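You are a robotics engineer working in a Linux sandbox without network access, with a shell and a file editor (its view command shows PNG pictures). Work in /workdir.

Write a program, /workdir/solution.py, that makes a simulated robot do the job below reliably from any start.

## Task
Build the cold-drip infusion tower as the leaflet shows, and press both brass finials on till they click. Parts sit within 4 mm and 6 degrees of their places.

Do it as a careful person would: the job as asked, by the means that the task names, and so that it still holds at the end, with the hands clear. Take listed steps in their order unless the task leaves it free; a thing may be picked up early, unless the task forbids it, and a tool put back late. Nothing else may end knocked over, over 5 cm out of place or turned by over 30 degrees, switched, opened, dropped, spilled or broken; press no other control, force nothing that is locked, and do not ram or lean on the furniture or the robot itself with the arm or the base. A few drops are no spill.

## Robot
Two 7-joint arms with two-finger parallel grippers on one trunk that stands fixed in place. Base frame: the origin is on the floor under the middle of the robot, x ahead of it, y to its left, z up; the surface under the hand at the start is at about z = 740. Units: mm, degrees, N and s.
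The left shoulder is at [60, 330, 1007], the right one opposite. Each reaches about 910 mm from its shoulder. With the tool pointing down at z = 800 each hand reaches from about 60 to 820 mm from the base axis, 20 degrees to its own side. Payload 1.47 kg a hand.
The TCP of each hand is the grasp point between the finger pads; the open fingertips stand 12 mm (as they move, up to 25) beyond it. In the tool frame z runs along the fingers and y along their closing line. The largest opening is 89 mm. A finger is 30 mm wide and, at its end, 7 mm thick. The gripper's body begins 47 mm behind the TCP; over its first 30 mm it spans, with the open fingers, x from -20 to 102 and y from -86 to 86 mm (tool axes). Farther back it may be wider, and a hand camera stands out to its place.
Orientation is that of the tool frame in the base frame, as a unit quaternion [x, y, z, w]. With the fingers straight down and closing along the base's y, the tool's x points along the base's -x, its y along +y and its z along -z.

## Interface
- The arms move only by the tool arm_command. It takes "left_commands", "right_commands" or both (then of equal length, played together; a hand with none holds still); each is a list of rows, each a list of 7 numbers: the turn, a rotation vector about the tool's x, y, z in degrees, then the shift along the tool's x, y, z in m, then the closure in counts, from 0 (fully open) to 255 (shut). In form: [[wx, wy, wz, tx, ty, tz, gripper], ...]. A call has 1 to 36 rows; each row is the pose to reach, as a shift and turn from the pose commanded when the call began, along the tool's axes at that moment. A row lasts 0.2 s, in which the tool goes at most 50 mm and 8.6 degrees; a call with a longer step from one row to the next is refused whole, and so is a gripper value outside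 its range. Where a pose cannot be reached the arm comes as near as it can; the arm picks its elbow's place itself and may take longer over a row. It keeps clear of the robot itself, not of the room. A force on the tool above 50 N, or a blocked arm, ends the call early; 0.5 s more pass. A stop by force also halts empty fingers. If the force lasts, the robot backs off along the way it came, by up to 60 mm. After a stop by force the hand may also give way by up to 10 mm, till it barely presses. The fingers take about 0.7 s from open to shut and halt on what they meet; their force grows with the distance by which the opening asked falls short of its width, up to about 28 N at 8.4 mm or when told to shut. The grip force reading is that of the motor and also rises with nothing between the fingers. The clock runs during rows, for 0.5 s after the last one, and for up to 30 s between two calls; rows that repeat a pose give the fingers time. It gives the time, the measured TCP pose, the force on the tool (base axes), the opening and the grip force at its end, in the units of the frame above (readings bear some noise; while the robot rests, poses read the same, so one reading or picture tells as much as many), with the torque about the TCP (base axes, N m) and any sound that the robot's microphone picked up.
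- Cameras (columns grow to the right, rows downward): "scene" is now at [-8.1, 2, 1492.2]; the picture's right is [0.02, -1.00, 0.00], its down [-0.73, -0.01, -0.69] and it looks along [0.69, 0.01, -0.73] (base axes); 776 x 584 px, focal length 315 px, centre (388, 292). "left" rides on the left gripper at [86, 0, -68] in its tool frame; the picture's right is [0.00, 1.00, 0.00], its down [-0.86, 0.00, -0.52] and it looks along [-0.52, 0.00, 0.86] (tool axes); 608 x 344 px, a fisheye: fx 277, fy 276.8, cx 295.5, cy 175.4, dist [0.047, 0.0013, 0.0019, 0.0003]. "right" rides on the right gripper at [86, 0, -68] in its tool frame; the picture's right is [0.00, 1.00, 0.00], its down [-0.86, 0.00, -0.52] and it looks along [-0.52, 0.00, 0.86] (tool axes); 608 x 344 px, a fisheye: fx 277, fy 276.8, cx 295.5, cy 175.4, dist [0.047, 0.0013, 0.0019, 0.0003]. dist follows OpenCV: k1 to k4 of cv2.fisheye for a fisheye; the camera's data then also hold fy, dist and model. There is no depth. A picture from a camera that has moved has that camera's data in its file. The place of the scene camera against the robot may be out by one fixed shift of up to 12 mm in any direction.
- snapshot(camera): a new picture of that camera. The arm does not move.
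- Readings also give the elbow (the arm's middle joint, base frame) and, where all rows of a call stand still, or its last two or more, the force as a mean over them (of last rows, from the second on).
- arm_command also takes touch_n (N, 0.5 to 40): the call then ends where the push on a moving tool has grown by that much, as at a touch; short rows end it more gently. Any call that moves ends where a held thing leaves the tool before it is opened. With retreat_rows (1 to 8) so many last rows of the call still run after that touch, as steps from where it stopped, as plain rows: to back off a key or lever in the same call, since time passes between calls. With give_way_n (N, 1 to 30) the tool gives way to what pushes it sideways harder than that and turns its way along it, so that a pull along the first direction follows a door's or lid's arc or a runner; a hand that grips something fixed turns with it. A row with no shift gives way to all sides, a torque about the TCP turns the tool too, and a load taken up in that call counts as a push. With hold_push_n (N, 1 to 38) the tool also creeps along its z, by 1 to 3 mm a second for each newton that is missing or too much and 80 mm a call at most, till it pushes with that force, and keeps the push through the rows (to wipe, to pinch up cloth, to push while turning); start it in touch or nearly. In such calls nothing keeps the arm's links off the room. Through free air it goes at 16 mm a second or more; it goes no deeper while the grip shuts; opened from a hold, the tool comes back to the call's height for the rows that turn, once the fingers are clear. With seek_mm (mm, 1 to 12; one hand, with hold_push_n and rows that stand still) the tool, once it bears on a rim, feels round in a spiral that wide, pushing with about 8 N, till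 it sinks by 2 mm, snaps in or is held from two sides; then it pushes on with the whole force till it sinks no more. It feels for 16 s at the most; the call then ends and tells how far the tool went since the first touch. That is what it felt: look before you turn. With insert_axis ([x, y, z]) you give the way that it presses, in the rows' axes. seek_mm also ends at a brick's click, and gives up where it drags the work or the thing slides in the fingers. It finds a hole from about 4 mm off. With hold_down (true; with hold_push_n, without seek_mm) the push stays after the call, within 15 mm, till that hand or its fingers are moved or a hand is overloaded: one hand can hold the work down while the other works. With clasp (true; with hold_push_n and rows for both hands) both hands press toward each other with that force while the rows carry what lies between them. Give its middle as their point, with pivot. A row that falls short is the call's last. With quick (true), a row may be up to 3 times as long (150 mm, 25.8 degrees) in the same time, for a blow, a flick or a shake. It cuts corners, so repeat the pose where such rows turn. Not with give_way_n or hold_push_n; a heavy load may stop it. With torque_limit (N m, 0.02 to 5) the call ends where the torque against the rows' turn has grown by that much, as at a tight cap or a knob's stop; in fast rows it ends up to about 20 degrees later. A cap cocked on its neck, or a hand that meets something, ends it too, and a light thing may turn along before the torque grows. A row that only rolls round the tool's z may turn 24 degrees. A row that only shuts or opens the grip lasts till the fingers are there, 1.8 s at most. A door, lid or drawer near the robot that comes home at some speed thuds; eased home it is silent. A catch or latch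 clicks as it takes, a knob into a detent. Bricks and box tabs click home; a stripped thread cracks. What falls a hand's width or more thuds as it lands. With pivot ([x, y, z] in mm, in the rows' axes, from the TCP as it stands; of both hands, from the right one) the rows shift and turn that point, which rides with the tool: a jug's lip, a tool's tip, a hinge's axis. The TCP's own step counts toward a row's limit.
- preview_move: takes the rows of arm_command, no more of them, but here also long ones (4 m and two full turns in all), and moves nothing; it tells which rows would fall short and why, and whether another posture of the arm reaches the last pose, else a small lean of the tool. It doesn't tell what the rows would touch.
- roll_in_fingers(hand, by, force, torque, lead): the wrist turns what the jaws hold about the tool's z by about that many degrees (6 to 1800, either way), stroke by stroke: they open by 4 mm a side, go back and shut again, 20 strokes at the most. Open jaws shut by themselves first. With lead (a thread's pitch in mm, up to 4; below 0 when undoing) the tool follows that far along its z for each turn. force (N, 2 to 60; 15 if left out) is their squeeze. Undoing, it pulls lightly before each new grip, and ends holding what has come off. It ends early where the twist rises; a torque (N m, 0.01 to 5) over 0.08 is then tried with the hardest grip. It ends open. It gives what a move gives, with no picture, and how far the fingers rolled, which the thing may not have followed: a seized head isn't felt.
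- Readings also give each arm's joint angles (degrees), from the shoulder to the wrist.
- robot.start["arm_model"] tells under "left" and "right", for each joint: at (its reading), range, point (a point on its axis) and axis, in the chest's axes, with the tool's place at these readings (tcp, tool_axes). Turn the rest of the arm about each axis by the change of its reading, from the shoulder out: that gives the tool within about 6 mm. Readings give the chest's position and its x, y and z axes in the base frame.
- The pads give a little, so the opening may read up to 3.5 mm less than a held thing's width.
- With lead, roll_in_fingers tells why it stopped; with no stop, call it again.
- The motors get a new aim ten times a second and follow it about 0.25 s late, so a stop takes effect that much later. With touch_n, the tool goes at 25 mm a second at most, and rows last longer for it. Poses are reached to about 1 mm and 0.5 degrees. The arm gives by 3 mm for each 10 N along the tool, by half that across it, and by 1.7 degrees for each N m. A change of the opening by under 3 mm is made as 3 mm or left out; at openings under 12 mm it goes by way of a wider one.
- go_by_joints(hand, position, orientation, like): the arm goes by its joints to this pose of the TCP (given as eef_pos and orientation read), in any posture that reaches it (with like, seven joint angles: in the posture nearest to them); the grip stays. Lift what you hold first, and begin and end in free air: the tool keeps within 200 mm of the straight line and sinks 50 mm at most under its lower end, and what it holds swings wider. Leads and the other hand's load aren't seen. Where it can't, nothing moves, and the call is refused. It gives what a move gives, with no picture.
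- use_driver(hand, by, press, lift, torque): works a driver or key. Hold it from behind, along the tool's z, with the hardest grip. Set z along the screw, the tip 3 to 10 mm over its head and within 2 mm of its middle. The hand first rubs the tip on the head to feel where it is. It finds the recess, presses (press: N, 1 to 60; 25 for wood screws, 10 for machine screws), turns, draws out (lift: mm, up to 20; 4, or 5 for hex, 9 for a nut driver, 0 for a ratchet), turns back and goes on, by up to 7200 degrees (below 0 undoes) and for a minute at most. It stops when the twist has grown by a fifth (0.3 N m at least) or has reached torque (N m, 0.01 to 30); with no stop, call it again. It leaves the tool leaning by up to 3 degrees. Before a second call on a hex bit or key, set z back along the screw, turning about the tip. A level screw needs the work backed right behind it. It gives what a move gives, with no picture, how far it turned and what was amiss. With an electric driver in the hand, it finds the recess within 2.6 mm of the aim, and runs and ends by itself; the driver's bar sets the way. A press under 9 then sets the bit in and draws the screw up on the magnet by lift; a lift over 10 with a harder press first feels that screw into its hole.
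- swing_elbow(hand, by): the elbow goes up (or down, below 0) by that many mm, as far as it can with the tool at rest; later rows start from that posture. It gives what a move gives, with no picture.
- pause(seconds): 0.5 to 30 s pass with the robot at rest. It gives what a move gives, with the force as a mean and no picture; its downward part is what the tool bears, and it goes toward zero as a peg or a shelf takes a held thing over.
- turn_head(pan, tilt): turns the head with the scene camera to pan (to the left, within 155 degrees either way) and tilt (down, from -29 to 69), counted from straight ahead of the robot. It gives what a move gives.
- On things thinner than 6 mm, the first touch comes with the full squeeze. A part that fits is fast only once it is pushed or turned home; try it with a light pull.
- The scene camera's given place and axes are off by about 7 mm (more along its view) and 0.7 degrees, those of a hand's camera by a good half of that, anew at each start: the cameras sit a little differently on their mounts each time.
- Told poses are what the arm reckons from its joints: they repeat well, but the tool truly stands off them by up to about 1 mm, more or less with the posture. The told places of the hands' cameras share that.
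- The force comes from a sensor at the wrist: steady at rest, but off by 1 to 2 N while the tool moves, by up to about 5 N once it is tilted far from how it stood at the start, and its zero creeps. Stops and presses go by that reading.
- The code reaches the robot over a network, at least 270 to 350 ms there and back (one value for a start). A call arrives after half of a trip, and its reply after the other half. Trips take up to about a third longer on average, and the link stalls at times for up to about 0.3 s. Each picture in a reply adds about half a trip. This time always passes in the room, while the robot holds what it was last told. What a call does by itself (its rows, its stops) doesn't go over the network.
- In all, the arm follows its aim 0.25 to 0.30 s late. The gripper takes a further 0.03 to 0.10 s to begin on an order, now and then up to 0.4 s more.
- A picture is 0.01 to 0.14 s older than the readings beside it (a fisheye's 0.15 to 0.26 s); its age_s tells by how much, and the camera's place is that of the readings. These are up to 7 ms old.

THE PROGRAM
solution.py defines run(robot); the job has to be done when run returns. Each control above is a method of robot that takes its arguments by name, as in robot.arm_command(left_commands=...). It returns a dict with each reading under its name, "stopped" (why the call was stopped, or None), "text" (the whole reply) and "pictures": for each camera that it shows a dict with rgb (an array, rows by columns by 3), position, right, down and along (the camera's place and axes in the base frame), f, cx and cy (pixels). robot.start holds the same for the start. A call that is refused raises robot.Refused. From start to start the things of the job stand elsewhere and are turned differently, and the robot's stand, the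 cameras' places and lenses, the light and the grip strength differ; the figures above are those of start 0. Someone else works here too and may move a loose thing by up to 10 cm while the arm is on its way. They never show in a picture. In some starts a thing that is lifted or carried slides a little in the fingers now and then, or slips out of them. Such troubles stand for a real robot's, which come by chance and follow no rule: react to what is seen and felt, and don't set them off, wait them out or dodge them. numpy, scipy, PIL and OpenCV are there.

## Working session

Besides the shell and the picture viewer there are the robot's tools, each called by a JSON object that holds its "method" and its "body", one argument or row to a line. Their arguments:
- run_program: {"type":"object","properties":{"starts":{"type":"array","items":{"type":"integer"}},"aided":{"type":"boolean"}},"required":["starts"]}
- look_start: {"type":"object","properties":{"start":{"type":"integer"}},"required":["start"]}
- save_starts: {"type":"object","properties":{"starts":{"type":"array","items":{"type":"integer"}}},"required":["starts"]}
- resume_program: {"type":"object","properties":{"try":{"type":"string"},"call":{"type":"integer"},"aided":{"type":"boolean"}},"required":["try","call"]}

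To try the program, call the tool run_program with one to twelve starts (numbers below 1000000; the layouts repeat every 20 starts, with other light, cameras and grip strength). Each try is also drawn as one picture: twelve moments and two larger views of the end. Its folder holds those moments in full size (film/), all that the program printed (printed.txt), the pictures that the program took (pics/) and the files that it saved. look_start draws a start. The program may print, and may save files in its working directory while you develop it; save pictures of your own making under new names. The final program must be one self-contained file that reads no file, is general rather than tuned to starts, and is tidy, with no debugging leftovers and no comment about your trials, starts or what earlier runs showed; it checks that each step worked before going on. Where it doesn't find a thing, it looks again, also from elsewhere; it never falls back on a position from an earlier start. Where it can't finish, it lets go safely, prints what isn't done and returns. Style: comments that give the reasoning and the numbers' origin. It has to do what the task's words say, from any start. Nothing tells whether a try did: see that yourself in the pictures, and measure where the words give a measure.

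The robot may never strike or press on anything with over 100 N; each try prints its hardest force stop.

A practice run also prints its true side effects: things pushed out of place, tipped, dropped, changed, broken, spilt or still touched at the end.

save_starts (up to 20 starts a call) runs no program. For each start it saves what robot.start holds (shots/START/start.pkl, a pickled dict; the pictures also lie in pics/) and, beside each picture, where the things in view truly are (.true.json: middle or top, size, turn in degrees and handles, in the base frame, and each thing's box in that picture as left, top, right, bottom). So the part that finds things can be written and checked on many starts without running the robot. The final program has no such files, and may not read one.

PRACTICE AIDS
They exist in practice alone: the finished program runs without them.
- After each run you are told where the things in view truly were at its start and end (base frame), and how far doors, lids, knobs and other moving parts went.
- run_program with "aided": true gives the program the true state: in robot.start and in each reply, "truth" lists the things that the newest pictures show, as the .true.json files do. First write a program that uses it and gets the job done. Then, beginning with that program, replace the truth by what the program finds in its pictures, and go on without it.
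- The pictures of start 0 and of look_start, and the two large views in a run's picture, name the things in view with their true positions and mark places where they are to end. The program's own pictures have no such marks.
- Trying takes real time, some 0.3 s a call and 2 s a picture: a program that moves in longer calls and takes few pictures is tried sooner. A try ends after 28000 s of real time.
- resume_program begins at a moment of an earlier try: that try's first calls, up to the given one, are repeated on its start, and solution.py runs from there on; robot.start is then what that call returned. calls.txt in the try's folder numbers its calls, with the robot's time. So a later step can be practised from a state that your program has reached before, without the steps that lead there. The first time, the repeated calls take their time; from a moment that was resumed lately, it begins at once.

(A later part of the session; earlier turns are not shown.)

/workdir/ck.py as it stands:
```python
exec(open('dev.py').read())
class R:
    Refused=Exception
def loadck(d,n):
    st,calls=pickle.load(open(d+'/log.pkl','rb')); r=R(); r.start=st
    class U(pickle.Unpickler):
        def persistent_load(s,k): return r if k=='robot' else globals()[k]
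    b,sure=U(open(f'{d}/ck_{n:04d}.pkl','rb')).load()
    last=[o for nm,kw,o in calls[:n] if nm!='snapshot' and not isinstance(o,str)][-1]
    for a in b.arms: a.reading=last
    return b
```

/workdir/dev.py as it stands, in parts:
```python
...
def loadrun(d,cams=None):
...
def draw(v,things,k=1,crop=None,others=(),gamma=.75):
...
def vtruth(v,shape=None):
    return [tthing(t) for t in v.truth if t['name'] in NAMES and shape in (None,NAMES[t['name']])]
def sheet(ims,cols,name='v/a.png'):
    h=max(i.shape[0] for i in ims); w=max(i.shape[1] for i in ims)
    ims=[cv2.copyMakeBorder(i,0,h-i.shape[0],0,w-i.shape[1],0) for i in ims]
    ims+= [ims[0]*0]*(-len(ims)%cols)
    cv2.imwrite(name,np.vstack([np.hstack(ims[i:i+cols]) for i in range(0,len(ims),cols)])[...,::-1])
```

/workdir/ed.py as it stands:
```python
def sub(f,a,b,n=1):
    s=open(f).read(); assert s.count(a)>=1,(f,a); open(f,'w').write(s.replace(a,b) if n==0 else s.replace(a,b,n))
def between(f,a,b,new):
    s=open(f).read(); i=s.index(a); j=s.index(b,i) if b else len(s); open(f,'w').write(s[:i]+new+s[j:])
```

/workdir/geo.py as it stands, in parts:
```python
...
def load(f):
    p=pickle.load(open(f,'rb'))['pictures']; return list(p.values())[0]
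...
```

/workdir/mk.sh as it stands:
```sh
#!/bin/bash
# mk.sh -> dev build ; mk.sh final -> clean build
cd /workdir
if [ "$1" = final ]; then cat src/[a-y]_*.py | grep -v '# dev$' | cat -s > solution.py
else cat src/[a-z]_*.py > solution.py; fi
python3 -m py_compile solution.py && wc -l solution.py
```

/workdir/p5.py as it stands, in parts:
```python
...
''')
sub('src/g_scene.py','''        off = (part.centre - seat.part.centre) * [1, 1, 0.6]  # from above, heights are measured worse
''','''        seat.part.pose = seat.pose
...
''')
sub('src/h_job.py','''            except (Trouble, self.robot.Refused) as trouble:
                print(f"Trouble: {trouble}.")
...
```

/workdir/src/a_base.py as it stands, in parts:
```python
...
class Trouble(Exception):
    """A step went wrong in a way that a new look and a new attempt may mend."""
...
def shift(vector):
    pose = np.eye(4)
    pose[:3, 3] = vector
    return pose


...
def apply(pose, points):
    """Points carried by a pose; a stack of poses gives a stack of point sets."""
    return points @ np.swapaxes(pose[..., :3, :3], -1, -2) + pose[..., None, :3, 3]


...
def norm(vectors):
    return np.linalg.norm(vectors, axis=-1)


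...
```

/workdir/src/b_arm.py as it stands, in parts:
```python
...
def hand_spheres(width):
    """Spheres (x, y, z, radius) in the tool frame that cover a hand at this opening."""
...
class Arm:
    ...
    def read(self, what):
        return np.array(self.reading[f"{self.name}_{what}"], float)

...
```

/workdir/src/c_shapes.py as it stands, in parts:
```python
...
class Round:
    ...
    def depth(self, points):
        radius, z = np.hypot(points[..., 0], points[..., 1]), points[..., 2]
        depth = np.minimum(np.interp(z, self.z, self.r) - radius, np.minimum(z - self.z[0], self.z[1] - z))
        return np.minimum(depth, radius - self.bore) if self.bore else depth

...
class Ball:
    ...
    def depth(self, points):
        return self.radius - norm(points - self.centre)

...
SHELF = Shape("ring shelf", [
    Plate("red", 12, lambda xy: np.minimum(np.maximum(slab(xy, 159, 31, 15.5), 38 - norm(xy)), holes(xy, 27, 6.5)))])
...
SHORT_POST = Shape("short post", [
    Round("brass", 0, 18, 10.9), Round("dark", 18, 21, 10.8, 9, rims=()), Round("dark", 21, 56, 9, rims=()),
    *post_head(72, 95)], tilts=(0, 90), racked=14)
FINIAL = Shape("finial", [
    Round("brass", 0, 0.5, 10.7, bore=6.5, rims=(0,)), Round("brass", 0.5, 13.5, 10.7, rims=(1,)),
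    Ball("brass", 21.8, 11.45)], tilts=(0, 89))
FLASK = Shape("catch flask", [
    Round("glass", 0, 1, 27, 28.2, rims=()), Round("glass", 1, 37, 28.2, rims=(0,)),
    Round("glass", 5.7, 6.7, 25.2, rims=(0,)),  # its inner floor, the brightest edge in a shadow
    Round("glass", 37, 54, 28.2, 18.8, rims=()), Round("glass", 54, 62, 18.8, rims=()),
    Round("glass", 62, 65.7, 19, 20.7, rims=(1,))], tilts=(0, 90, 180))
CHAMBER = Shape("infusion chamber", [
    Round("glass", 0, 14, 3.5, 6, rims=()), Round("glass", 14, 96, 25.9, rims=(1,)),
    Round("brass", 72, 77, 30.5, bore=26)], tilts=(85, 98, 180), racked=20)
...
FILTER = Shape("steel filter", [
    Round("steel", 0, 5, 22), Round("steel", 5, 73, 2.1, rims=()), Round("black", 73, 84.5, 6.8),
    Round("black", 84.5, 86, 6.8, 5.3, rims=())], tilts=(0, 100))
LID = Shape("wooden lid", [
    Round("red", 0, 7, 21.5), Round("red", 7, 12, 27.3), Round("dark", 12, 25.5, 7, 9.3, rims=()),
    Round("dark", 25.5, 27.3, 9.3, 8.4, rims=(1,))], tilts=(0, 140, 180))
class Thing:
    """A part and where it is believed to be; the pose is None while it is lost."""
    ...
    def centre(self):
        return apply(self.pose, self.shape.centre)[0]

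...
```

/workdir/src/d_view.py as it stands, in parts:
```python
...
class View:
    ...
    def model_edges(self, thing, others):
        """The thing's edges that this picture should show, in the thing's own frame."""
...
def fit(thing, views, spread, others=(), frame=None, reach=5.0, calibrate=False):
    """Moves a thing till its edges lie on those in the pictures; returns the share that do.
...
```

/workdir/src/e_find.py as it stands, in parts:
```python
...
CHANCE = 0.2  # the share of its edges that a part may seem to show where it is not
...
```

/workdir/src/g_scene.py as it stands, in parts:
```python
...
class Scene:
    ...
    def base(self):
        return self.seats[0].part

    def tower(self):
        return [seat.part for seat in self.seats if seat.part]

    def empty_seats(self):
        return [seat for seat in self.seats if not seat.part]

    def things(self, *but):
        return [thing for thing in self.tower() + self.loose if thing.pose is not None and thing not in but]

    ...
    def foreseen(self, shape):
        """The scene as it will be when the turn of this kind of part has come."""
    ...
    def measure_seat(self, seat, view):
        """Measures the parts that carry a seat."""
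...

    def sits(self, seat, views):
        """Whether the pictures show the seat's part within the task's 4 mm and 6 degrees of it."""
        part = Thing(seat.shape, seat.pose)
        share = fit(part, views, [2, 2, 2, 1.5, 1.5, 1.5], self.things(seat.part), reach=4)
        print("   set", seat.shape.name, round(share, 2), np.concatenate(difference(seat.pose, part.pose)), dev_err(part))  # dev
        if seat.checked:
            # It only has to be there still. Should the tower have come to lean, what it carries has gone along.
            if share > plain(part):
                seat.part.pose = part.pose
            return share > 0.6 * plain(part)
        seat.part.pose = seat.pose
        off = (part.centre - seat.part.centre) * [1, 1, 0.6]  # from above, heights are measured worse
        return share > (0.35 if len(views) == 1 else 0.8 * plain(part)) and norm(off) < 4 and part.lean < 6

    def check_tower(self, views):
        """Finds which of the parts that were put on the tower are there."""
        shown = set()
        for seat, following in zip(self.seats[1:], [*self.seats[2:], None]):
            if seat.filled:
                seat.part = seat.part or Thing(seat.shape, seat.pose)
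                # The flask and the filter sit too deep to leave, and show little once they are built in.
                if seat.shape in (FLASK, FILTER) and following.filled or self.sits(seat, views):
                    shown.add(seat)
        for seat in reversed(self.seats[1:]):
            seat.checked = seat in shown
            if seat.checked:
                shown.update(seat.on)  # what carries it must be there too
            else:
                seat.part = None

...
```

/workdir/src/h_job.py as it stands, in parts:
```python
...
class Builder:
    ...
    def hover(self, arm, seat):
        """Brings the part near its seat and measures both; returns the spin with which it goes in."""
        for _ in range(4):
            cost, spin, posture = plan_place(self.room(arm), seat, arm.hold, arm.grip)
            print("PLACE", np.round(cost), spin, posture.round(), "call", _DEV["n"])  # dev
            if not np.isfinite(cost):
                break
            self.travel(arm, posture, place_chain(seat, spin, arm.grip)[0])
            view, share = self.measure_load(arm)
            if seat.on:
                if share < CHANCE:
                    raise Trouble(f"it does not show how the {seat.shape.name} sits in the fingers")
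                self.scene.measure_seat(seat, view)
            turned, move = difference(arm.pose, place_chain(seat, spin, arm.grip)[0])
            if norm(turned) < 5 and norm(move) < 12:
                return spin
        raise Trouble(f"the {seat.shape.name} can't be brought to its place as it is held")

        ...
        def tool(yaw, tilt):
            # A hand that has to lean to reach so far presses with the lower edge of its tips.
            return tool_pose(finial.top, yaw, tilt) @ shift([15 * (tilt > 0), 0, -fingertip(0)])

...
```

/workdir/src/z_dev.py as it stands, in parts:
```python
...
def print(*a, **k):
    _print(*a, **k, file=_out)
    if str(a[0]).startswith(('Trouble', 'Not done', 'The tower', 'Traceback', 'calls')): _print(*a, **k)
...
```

```bash
cd /workdir; export OMP_NUM_THREADS=1 OPENBLAS_NUM_THREADS=1; cat > t57.py <<'E'
exec(open('ck.py').read())
d='runs/027_start156'; st,calls=pickle.load(open(d+'/log.pkl','rb')); print(calls[257][2]['text'][:900]); print(np.array(calls[257][1]['left_commands'])[[0,10,11,12,-1]], {k:v for k,v in calls[257][1].items() if 'comm' not in k})
b=loadck(d,253); V,_=loadrun(d,b.cameras); ims=[draw(v,[t for t in vtruth(v) if t.shape is FINIAL]) for v in V if v.n in (257,259)]
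print([(t['name'],t['centre']) for v in V if v.n==257 for t in v.truth])
d='runs/027_start146'; b=loadck(d,148); V,_=loadrun(d,b.cameras); ims+=[draw(v,[]) for v in V if 157<v.n<166]
sheet(ims,2)
st,calls=pickle.load(open(d+'/log.pkl','rb'))
for i in range(156,166):
    n,kw,o=calls[i-1]
    if n=='snapshot': print(i,[(t['centre'],t['tilt']) for t in o['truth'] if t['name']=='short post']); continue
    T=shift(o['left_eef_pos']); T[:3,:3]=Rotation.from_quat(o['left_orientation']).as_matrix(); sp=hand_spheres(o['left_width'])
    post=[s.part for s in b.scene.seats if s.shape is SHORT_POST][0]; g=-post.depth(apply(T,sp[:,:3]))-sp[:,3]
    print(i,n,T[:3,3].round(),T[:3,0].round(2),T[:3,2].round(2),g.min().round(1),sp[g.argmin()].round(),o['text'].partition('heard')[2][:20],[(t['centre'],t['tilt']) for t in o.get('truth') or [] if t['name']=='short post'])
E
python3 t57.py
```

```text
clock: 608.1
left_eef_pos: [391.6, 256.9, 775.4]
left_orientation: [-0.347, 0.938, -0.007, -0.014]
left_force: [-0.3, -0.2, -0.5]
left_torque: [0.05, -0.06, 0.0]
left_width: 42.8
left_grip_force: 0.0
left_joint angles: [4.1, -0.2, 7.9, 154.9, 3.6, 26.3, -130.7]
left_elbow: [110.0, 319.1, 1300.0]
right_eef_pos: [177.4, -331.7, 1223.3]
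right_orientation: [0.987, -0.14, 0.005, 0.074]
right_force: [-0.1, 0.2, 0.0]
right_torque: [-0.03, -0.03, -0.01]
right_width: 32.0
right_grip_force: 0.0
right_joint angles: [-20.7, -55.9, 9.7, 112.0, -0.3, 121.9, 0.9]
right_elbow: [-137.0, -245.9, 1214.0]
left joints allow a turn about the tool's z of: [40.0, -300.0]
chest position: [0.0, -0.2, 1007.0]
chest axes: [[1.0, 0.0, 0.0], [0.0, 1.0, 0.0], [0.0, 0.0, 1.0]]
head pan, tilt: [0.5, 56.8]
stops so far: 1, the hardest at 50 N
stopped in row 12 (left hand): the force on the tool passed its limit at 50 N (
[[  0.01   0.06  -0.05  -0.    -0.     0.   132.  ]
 [  0.16   0.62  -0.51  -0.    -0.     0.05 132.  ]
 [  0.17   0.68  -0.56  -0.    -0.     0.06 132.  ]
 [  0.17   0.68  -0.56  -0.    -0.     0.06 132.  ]
 [  0.17   0.68  -0.56  -0.    -0.     0.06 132.  ]] {'touch_n': 5}
[('tower base', [373.0, -41.0, 753.0]), ('long post', [309.0, -39.0, 833.0]), ('short post', [309.0, -39.0, 948.0]), ('ring shelf', [374.0, -41.0, 978.0]), ('long post', [437.0, -44.0, 832.0]), ('short post', [437.0, -44.0, 947.0]), ('ring shelf', [373.0, -42.0, 894.0]), ('infusion chamber', [374.0, -42.0, 876.0]), ('steel filter', [374.0, -42.0, 889.0]), ('drip reservoir', [560.0, -97.0, 784.0]), ('wooden lid', [428.0, -370.0, 753.0]), ('catch flask', [373.0, -42.0, 790.0]), ('brass finial', [437.0, -44.0, 1001.0]), ('brass finial', [399.0, 262.0, 751.0]), ('post holder', [592.0, 183.0, 753.0])]
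156 arm_command [746. 234. 868.] [ 0.95 -0.25  0.17] [ 0.17 -0.04 -0.98] 144.0 [   0.    0. -190.   50.]  [([597.0, 74.0, 947.0], 0), ([749.0, 234.0, 847.0], 1)]
157 [([597.0, 74.0, 947.0], 0), ([749.0, 234.0, 847.0], 1)]
158 go_by_joints [ 570.  -32. 1098.] [ 0.67 -0.73  0.16] [ 0.12 -0.11 -0.99] 82.5 [-12. -14.  21.   4.]  [([597.0, 74.0, 947.0], 0), ([572.0, -33.0, 1076.0], 1)]
159 go_by_joints [ 569.  -31. 1008.] [ 0.67 -0.73  0.16] [ 0.12 -0.1  -0.99] 49.9 [ -6. -36. -39.  16.]  [([597.0, 74.0, 947.0], 0), ([571.0, -32.0, 986.0], 1)]
160 [([597.0, 74.0, 947.0], 0), ([571.0, -32.0, 986.0], 1)]
161 arm_command [591. -53. 989.] [ 0.67 -0.72  0.16] [ 0.12 -0.11 -0.99] 62.9 [   0.  -12. -108.   39.]  [([597.0, 74.0, 947.0], 0), ([592.0, -54.0, 968.0], 0)]
162 arm_command [590. -52. 969.] [ 0.67 -0.73  0.17] [ 0.13 -0.11 -0.99] 60.9 [   0.  -12. -108.   39.] : thud, thud
stopped [([772.0, -87.0, 751.0], 89), ([592.0, -54.0, 948.0], 0)]
163 arm_command [590. -52. 969.] [ 0.67 -0.73  0.17] [ 0.13 -0.11 -0.99] 60.9 [   0.  -12. -108.   39.]  [([755.0, -106.0, 751.0], 89), ([592.0, -54.0, 947.0], 0)]
164 arm_command [ 582.  -46. 1028.] [ 0.67 -0.73  0.17] [ 0.13 -0.11 -0.99] 60.3 [ -6. -41. -39.  16.]  [([755.0, -106.0, 751.0], 89), ([592.0, -54.0, 947.0], 0)]
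165 [([755.0, -106.0, 751.0], 89), ([592.0, -54.0, 947.0], 0)]
```

View /workdir/v/a.png

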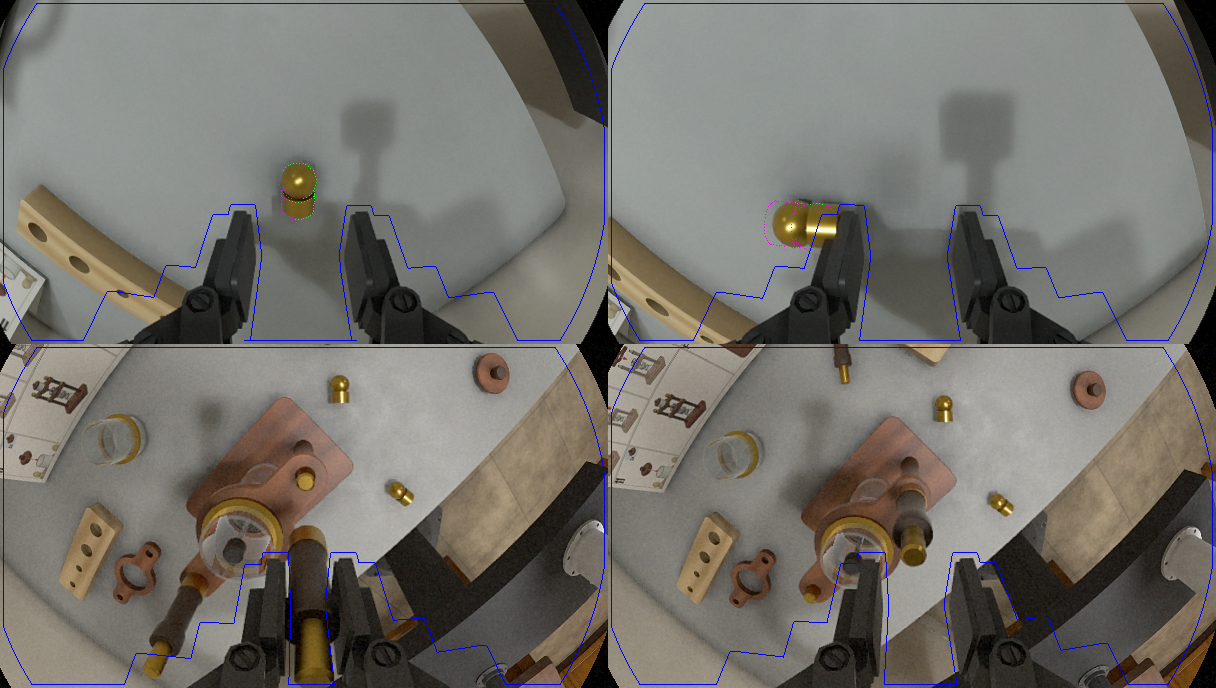

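```bash
cd /workdir; export OMP_NUM_THREADS=1 OPENBLAS_NUM_THREADS=1
cat > t58.py <<'E'
# shares of earlier tower parts in hover views: present against absent
exec(open('ck.py').read())
import re
rows=[]
for d in sorted(glob.glob('runs/027_start*')+glob.glob('runs/025_start*'))[int(sys.argv[1])::2]:
    cks=sorted(int(f[-8:-4]) for f in glob.glob(d+'/ck_*')); b=loadck(d,cks[1]); V,_=loadrun(d,b.cameras); st,calls=pickle.load(open(d+'/log.pkl','rb'))
    fut=b.scene.foreseen(LID)
    for l in open(d+'/dev.txt'):
        if l.startswith('PICK'): name=' '.join(l.split()[1:]).split(' left')[0].split(' right')[0]; n0=int(l.split()[-1])
        if not l.startswith('PLACE'): continue
        n=int(l.split()[-1]); v=next(v for v in V if v.n>n); S=loadck(d,max(c for c in cks if c<=n0)).scene
        if norm(v.tool[:2,3]-S.base.centre[:2])>130: continue
        held=[t for t in vtruth(v) if t.shape.name==name and norm(t.centre-v.tool[:3,3])<90 and t.centre[2]>790]
        held=sorted(held,key=lambda t:-t.centre[2])[:1]
        for k,(seat,fs) in enumerate(zip(S.seats,fut.seats)):
            if seat.shape not in (FLASK,CHAMBER,FILTER) or seat.shape.name==name and False: continue
            part=Thing(seat.shape,(seat.part or fs.part).pose); others=[t for t in S.tower() if t is not seat.part]+held
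            cnt=len(v.model_edges(part,others)[0])
            if cnt<10: continue
            sh=fit(part,[v],[1,1,1,1,1,1],others,reach=3)
            rows.append((d[5:],name,sum(bool(s.part) for s in S.seats),seat.shape.name,bool(seat.part),cnt,sh))
pickle.dump(rows,open(f'v/t58_{sys.argv[1]}.pkl','wb'))
E
python3 t58.py 0 & python3 t58.py 1; wait
cat > t59.py <<'E'
import pickle,numpy as np
rows=sum([pickle.load(open(f'v/t58_{i}.pkl','rb')) for i in (0,1)],[])
for key in sorted({(r[3],r[2],r[1],r[4]) for r in rows}):
    R=np.array([r[5:] for r in rows if (r[3],r[2],r[1],r[4])==key])
    if len(R)>2: print(key,len(R),'edges',np.percentile(R[:,0],[0,50,100]).round(),'share',np.percentile(R[:,1],[0,10,50,90,100]).round(2))
E
python3 t59.py
```

```text
Traceback (most recent call last):
  File "/workdir/t58.py", line 11, in <module>
    n=int(l.split()[-1]); v=next(v for v in V if v.n>n); S=loadck(d,max(c for c in cks if c<=n0)).scene
                                                           ~~~~~~^^^^^^^^^^^^^^^^^^^^^^^^^^^^^^^^
  File "<string>", line 9, in loadck
IndexError: list index out of range
Traceback (most recent call last):
  File "/workdir/t58.py", line 11, in <module>
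    n=int(l.split()[-1]); v=next(v for v in V if v.n>n); S=loadck(d,max(c for c in cks if c<=n0)).scene
                                                           ~~~~~~^^^^^^^^^^^^^^^^^^^^^^^^^^^^^^^^
  File "<string>", line 9, in loadck
IndexError: list index out of range
Traceback (most recent call last):
  File "/workdir/t59.py", line 2, in <module>
    rows=sum([pickle.load(open(f'v/t58_{i}.pkl','rb')) for i in (0,1)],[])
                          ~~~~^^^^^^^^^^^^^^^^^^^^^^^
FileNotFoundError: [Errno 2] No such file or directory: 'v/t58_0.pkl'
```

```bash
cd /workdir; export OMP_NUM_THREADS=1 OPENBLAS_NUM_THREADS=1
sed -i 's/S=loadck(d,max(c for c in cks if c<=n0)).scene/S=loadck(d,max([c for c in cks if c<=n0]+[cks[1]])).scene/' t58.py
python3 t58.py 0 & python3 t58.py 1; wait; python3 t59.py
```

```text
('catch flask', 2, 'catch flask', True) 23 edges [260. 286. 294.] share [0.19 0.23 0.29 0.37 0.4 ]
('catch flask', 2, 'long post', True) 24 edges [ 34. 140. 149.] share [0.4  0.45 0.59 0.7  0.8 ]
('catch flask', 3, 'long post', True) 24 edges [ 73. 122. 145.] share [0.43 0.54 0.63 0.72 0.76]
('catch flask', 4, 'ring shelf', True) 26 edges [ 70. 126. 129.] share [0.49 0.54 0.67 0.72 0.75]
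('catch flask', 5, 'infusion chamber', True) 24 edges [33. 41. 51.] share [0.44 0.53 0.6  0.71 0.75]
('catch flask', 6, 'steel filter', True) 24 edges [25. 32. 41.] share [0.17 0.26 0.34 0.42 0.51]
('catch flask', 7, 'short post', True) 15 edges [16. 34. 41.] share [0.23 0.54 0.7  0.84 0.88]
('catch flask', 8, 'short post', True) 21 edges [17. 33. 40.] share [0.38 0.59 0.75 0.83 0.86]
('catch flask', 11, 'finial', True) 3 edges [11. 22. 24.] share [0.55 0.57 0.65 0.72 0.74]
('infusion chamber', 2, 'catch flask', False) 23 edges [40. 46. 90.] share [0.   0.01 0.03 0.07 0.09]
('infusion chamber', 2, 'long post', False) 24 edges [163. 503. 572.] share [0.01 0.02 0.03 0.05 0.06]
('infusion chamber', 3, 'long post', False) 24 edges [ 82. 230. 546.] share [0.01 0.02 0.06 0.14 0.21]
('infusion chamber', 4, 'ring shelf', False) 26 edges [214. 248. 268.] share [0.02 0.04 0.06 0.12 0.15]
('infusion chamber', 5, 'infusion chamber', False) 24 edges [321. 334. 346.] share [0.19 0.21 0.25 0.34 0.38]
('infusion chamber', 6, 'steel filter', True) 24 edges [246. 276. 287.] share [0.28 0.64 0.69 0.74 0.8 ]
('infusion chamber', 7, 'short post', True) 24 edges [176. 330. 349.] share [0.51 0.57 0.69 0.74 0.75]
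('infusion chamber', 8, 'short post', True) 25 edges [ 62. 226. 337.] share [0.39 0.59 0.65 0.72 0.85]
('infusion chamber', 9, 'ring shelf', True) 25 edges [164. 304. 327.] share [0.48 0.58 0.63 0.7  0.82]
('infusion chamber', 10, 'finial', True) 9 edges [10. 13. 64.] share [0.17 0.45 0.67 0.83 0.85]
('infusion chamber', 11, 'finial', True) 9 edges [ 10.  15. 158.] share [0.33 0.38 0.44 0.73 0.76]
('infusion chamber', 12, 'drip reservoir', True) 23 edges [ 82. 128. 234.] share [0.23 0.37 0.46 0.68 0.83]
('infusion chamber', 13, 'wooden lid', True) 23 edges [111. 120. 126.] share [0.18 0.24 0.37 0.5  0.57]
('steel filter', 2, 'catch flask', False) 23 edges [133. 194. 225.] share [0.04 0.06 0.08 0.16 0.17]
('steel filter', 2, 'long post', False) 24 edges [ 88. 301. 328.] share [0.07 0.08 0.1  0.14 0.36]
('steel filter', 3, 'long post', False) 24 edges [ 55. 171. 312.] share [0.08 0.08 0.11 0.21 0.25]
('steel filter', 4, 'ring shelf', False) 26 edges [ 71. 220. 236.] share [0.07 0.09 0.13 0.17 0.41]
('steel filter', 5, 'infusion chamber', False) 24 edges [126. 135. 149.] share [0.05 0.07 0.11 0.14 0.18]
('steel filter', 6, 'steel filter', False) 24 edges [104. 116. 121.] share [0.17 0.18 0.2  0.23 0.26]
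('steel filter', 7, 'short post', True) 24 edges [ 97. 128. 149.] share [0.39 0.47 0.68 0.81 0.86]
('steel filter', 8, 'short post', True) 22 edges [ 20. 106. 149.] share [0.36 0.41 0.49 0.57 0.92]
('steel filter', 9, 'ring shelf', True) 25 edges [ 71. 118. 126.] share [0.3  0.47 0.58 0.68 0.77]
('steel filter', 11, 'finial', True) 3 edges [13. 65. 74.] share [0.15 0.19 0.33 0.54 0.6 ]
('steel filter', 12, 'drip reservoir', True) 22 edges [17. 73. 95.] share [0.13 0.27 0.57 0.75 0.83]
('steel filter', 13, 'wooden lid', True) 23 edges [56. 65. 68.] share [0.04 0.05 0.09 0.24 0.35]
```

```bash
cd /workdir; export OMP_NUM_THREADS=1 OPENBLAS_NUM_THREADS=1
cat > p6.py <<'E'
from ed import *
f='src/g_scene.py'
sub(f,'''    def sits(self, seat, views):''','''    def check_vessels(self, view):
        """Makes sure that nothing has left the inside of the tower, as long as that is open from above."""
        if any(seat.shape is SHELF for seat in self.empty_seats()):
            for seat in self.seats:
                if seat.part and seat.shape in (FLASK, CHAMBER, FILTER):
                    part, others = Thing(seat.shape, seat.part.pose), self.things(seat.part)
                    shown = len(view.model_edges(part, others)[0]) > 60  # fewer edges tell nothing
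                    print("   vessel", part.shape.name, shown and round(fit(Thing(seat.shape, seat.part.pose), [view], np.ones(6), others, reach=3), 2))  # dev
                    if shown and fit(part, [view], np.ones(6), others, reach=3) < CHANCE + 0.05:
                        seat.checked = False
                        raise Trouble(f"the {part.shape.name} is no longer in its place")

    def sits(self, seat, views):''')
sub(f,'''                # The flask and the filter sit too deep to leave, and show little once they are built in.
                if seat.shape in (FLASK, FILTER) and following.filled or self.sits(seat, views):''','''                # Once built in, the flask and the filter show little from afar; `check_vessels` watches them.
                if seat.shape in (FLASK, FILTER) and following.filled and seat.checked or self.sits(seat, views):''')
sub('src/h_job.py','''                self.scene.measure_seat(seat, view)
            turned''','''                self.scene.measure_seat(seat, view)
                self.scene.check_vessels(view)
            turned''')
E
python3 p6.py; ./mk.sh; cat src/c_shapes.py
```

```text
1937 solution.py

# ------------------------------------------------------------------ the parts' shapes
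# Each shape is a few simple pieces round the z axis, with z = 0 at its foot. A piece
# tells what lies inside it, which edges it shows to an eye, and points on its skin.

def ring(radius, z, spacing):
    """Points on a circle round the z axis, and their tangents."""
    a = np.linspace(0, 2 * np.pi, max(8, int(2 * np.pi * radius / spacing)), endpoint=False)
    return (np.column_stack([radius * np.cos(a), radius * np.sin(a), np.full(len(a), z)]),
            np.column_stack([-np.sin(a), np.cos(a), 0 * a]))


class Round:
    """A cylinder, cone or tube from height z0 to z1."""

    def __init__(self, material, z0, z1, r0, r1=None, bore=0.0, rims=(0, 1)):
        self.material, self.bore, self.rims = material, bore, rims
        self.z, self.r = (z0, z1), (r0, r0 if r1 is None else r1)

    def depth(self, points):
        radius, z = np.hypot(points[..., 0], points[..., 1]), points[..., 2]
        depth = np.minimum(np.interp(z, self.z, self.r) - radius, np.minimum(z - self.z[0], self.z[1] - z))
        return np.minimum(depth, radius - self.bore) if self.bore else depth

    def edges(self, eye, spacing):
        edges, slope = [], (self.r[1] - self.r[0]) / (self.z[1] - self.z[0])
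        for end, radius in [(end, r) for end in self.rims for r in (self.r[end], self.bore) if r]:
            points, tangents = ring(radius, self.z[end], spacing)
            # Of a rim that is seen through glass, only the near side shows.
            shown = np.sum((unit(points * [1, 1, 0]) - slope * Z) * (eye - points), axis=1) > 0
            shown |= self.material != "glass" or (eye[2] > self.z[end]) == end
            edges.append((points[shown], tangents[shown]))
        # The two lines along which the sight grazes the side.
        graze = (self.r[0] + slope * (eye[2] - self.z[0])) / max(np.hypot(eye[0], eye[1]), 1e-6)
        if abs(graze) < 1:
            z = np.arange(self.z[0] + spacing / 2, self.z[1], spacing)
            for a in np.arctan2(eye[1], eye[0]) + np.arccos(graze) * np.array([1, -1]):
                out = np.array([np.cos(a), np.sin(a), 0])
                edges.append((np.outer(np.interp(z, self.z, self.r), out) + np.outer(z, Z),
                              np.tile(unit(slope * out + Z), (len(z), 1))))
        return edges

    def skin(self):
        heights = np.linspace(*self.z, int((self.z[1] - self.z[0]) / 4) + 2)
        rings = [(np.interp(z, self.z, self.r), z) for z in heights]
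        if self.material != "glass":
            rings += [(r, z) for z, top in zip(self.z, self.r) for r in np.arange(top - 3, self.bore, -4)]
        return np.vstack([ring(r, z, 4)[0] for r, z in rings])


class Ball:
    def __init__(self, material, z, radius):
        self.material, self.centre, self.radius = material, z * Z, radius

    def depth(self, points):
        return self.radius - norm(points - self.centre)

    def edges(self, eye, spacing):
        sight = eye - self.centre
        ahead = self.radius ** 2 / norm(sight)
        points, tangents = ring(np.sqrt(max(self.radius ** 2 - ahead ** 2, 1)), ahead, spacing)
        facing = upright_along(sight)[:3, :3]
        return [(points @ facing.T + self.centre, tangents @ facing.T)]

    def skin(self):
        return np.vstack([ring(self.radius * np.sin(a), self.radius * np.cos(a), 4)[0]
                          for a in np.linspace(0.2, np.pi - 0.2, 9)]) + self.centre


class Plate:
    """A flat piece; `inside` gives how far points (x, y) lie within its outline."""

    def __init__(self, material, thickness, inside, rims=(0, 1)):
        self.material, self.thickness, self.inside, self.rims = material, thickness, inside, rims
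        grid = np.mgrid[-110.1:110:0.5, -70.1:70:0.5].reshape(2, -1).T
        near = grid[abs(inside(grid)) < 0.25]
        inward = np.column_stack([inside(near + d) - inside(near - d) for d in np.eye(2) / 100])
        self.outline = np.pad(near - unit(inward) * inside(near)[:, None], ((0, 0), (0, 1)))
        self.tangents = np.cross(Z, np.pad(unit(inward), ((0, 0), (0, 1))))

    def depth(self, points):
        return np.minimum(self.inside(points[..., :2]), np.minimum(points[..., 2], self.thickness - points[..., 2]))

    def edges(self, eye, spacing):
        some = thin_out(self.outline, spacing)
        return [(self.outline[some] + end * self.thickness * Z, self.tangents[some]) for end in self.rims]

    def skin(self):
        face = np.mgrid[-110:110:4.0, -70:70:4.0, 0:1].reshape(3, -1).T
        face = face[self.inside(face[:, :2]) > 0]
        rim = self.outline[thin_out(self.outline, 4)]
        return np.vstack([face, face + self.thickness * Z] + [rim + z * Z for z in np.linspace(0, self.thickness, 4)])


POST_PITCH = 64.0  # from the tower's middle to each post


def slab(xy, length, width, corner):
    beyond = abs(xy) - [length / 2 - corner, width / 2 - corner]
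    return corner - norm(np.maximum(beyond, 0)) - np.minimum(beyond.max(-1), 0)


def holes(xy, middle, post):
    return np.minimum(norm(xy) - middle, norm(abs(xy) - [POST_PITCH, 0]) - post)


class Shape:
    """`racked` is the foot's height in its holder; `tilts` are the ways it can lie on the table."""

    def __init__(self, name, pieces, tilts=(0,), racked=None):
        self.name, self.pieces, self.tilts, self.racked = name, pieces, tilts, racked
        skins = [piece.skin() for piece in pieces]
        self.skin = np.vstack(skins)
        self.materials = np.concatenate([[p.material] * len(s) for p, s in zip(pieces, skins)])
        self.height = self.skin[:, 2].max()
        self.centre = self.height / 2 * Z
        self.size = norm(self.skin - self.centre).max()
        self.flat = isinstance(pieces[0], Plate)
        self.glassy = "glass" in self.materials
        box = np.mgrid[tuple(slice(low, high, 3.5) for low, high in zip(self.skin.min(0), self.skin.max(0)))]
        self.core = box.reshape(3, -1).T[self.depth(box.reshape(3, -1).T) > 1]

    def resting_poses(self, astray=False):
        """Each way it can rest, with its centre over the origin.

        A part that has gone astray leans on something, or lies on the base or a holder.
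        """
        poses = [] if self.racked is None or astray else [shift((TABLE + self.racked) * Z)]
        ways = [(tilt, 28 * astray) for tilt in self.tilts]
        if astray:
            ways += [(tilt, 0) for tilt in ((10, 20, 35) if self.flat else range(15, 180, 15))]
        for tilt, floor in ways:
            pose = turn(tilt * Y) @ shift(-self.centre)
            pose = shift((TABLE + floor - apply(pose, self.skin)[:, 2].min()) * Z) @ pose
            # Headings lie so close that no end of it is more than about 8 mm out, nor a thin collar 3 mm.
            span = 360 if tilt % 180 else 180 if self.flat else 1
            fine = self.size > 60 or self.glassy and not astray
            poses += [turn(yaw * Z) @ pose for yaw in range(0, span, 10 if fine else 20)]
        return poses

    def depth(self, points):
        return np.max([piece.depth(points) for piece in self.pieces], axis=0)

    def hides(self, points):
        """Which points lie inside an opaque piece."""
        inside = np.zeros(points.shape[:-1], bool)
        near = norm(points - self.centre) < self.size
        for piece in self.pieces:
            if piece.material != "glass":
                inside[near] |= piece.depth(points[near]) > 0.15
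        return inside


def post_head(shoulder, top):
    """A post's upper end: the collar that carries a shelf, and the chamfered pin."""
    return [Round("dark", shoulder - 16, shoulder - 12, 9.2, 10.9, rims=()),
            Round("dark", shoulder - 12, shoulder, 10.8, rims=(1,)),
            Round("brass", shoulder, top - 1.5, 6), Round("brass", top - 1.5, top, 6, 4.7, rims=(1,))]


# The sizes were measured on the parts. Rims that show no clear edge are left out.
BASE = Shape("base", [
    Plate("red", 26, lambda xy: np.minimum(slab(xy, 190, 120, 12), holes(xy, 29.3, 6.3)), rims=(1,))])
SHELF = Shape("ring shelf", [
    Plate("red", 12, lambda xy: np.minimum(np.maximum(slab(xy, 159, 31, 15.5), 38 - norm(xy)), holes(xy, 27, 6.5)))])
LONG_POST = Shape("long post", [
    Round("brass", 0, 16, 6, rims=()), Round("dark", 16, 28, 10.8, rims=(0,)), Round("dark", 28, 32, 10.6, 9, rims=()),
    Round("dark", 32, 122, 9, rims=()), *post_head(138, 165)], tilts=(90,), racked=10)
SHORT_POST = Shape("short post", [
    Round("brass", 0, 18, 10.9), Round("dark", 18, 21, 10.8, 9, rims=()), Round("dark", 21, 56, 9, rims=()),
    *post_head(72, 95)], tilts=(0, 90), racked=14)
FINIAL = Shape("finial", [
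    Round("brass", 0, 0.5, 10.7, bore=6.5, rims=(0,)), Round("brass", 0.5, 13.5, 10.7, rims=(1,)),
    Ball("brass", 21.8, 11.45)], tilts=(0, 89))
FLASK = Shape("catch flask", [
    Round("glass", 0, 1, 27, 28.2, rims=()), Round("glass", 1, 37, 28.2, rims=(0,)),
    Round("glass", 5.7, 6.7, 25.2, rims=(0,)),  # its inner floor, the brightest edge in a shadow
    Round("glass", 37, 54, 28.2, 18.8, rims=()), Round("glass", 54, 62, 18.8, rims=()),
    Round("glass", 62, 65.7, 19, 20.7, rims=(1,))], tilts=(0, 90, 180))
CHAMBER = Shape("infusion chamber", [
    Round("glass", 0, 14, 3.5, 6, rims=()), Round("glass", 14, 96, 25.9, rims=(1,)),
    Round("brass", 72, 77, 30.5, bore=26)], tilts=(85, 98, 180), racked=20)
RESERVOIR = Shape("drip reservoir", [
    Round("valve", 0, 25.5, 5.4, rims=(1,)), Round("glass", 25.5, 89.5, 25.8, rims=(1,)),
    Round("brass", 47.3, 52.6, 30.3, bore=25.8)], tilts=(0, 77, 98, 180))
FILTER = Shape("steel filter", [
    Round("steel", 0, 5, 22), Round("steel", 5, 73, 2.1, rims=()), Round("black", 73, 84.5, 6.8),
    Round("black", 84.5, 86, 6.8, 5.3, rims=())], tilts=(0, 100))
LID = Shape("wooden lid", [
    Round("red", 0, 7, 21.5), Round("red", 7, 12, 27.3), Round("dark", 12, 25.5, 7, 9.3, rims=()),
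    Round("dark", 25.5, 27.3, 9.3, 8.4, rims=(1,))], tilts=(0, 140, 180))


class Thing:
    """A part and where it is believed to be; the pose is None while it is lost."""

    def __init__(self, shape, pose=None, astray=False):
        self.shape, self.pose, self.astray = shape, pose, astray
        self.slides = 0  # how often it has slid in the fingers

    @property
    def centre(self):
        return apply(self.pose, self.shape.centre)[0]

    @property
    def top(self):
        return apply(self.pose, self.shape.height * Z)[0]

    @property
    def skin(self):
        return apply(self.pose, self.shape.skin)

    def depth(self, points):
        return self.shape.depth(apply(inverse(self.pose), points))

    def overlaps(self, other):
        """Whether the two would have to share some room."""
        return (norm(self.centre - other.centre) < self.shape.size + other.shape.size
                and any((a.depth(apply(b.pose, b.shape.core)) > 0).mean() > 0.04 for a, b in ((self, other), (other, self))))

    @property
    def lean(self):
        return angle(self.pose[:3, 2], Z)
```

```bash
cd /workdir; python3 - <<'E'
from ed import *
between('src/g_scene.py','    def check_vessels','    def sits','''    def check_vessels(self, view):
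        """Makes sure that nothing has left the inside of the tower, as long as that is open from above."""
        gone = []
        for seat in self.seats if any(seat.shape is SHELF for seat in self.empty_seats()) else ():
            if seat.part and seat.shape in (FLASK, CHAMBER, FILTER):
                part, others = Thing(seat.shape, seat.part.pose), self.things(seat.part)
                shown = len(view.model_edges(part, others)[0]) > 60  # fewer edges tell nothing
                print("   vessel", part.shape.name, round(fit(Thing(seat.shape, seat.part.pose), [view], np.ones(6), others, reach=3), 2)) if shown else 0  # dev
                if shown and fit(part, [view], np.ones(6), others, reach=3) < CHANCE + 0.05:
                    seat.checked = False
                    gone.append(part.shape.name)
        if gone:
            raise Trouble(f"the {gone[0]} is no longer in its place")

''')
E
./mk.sh
```

```text
1939 solution.py
```

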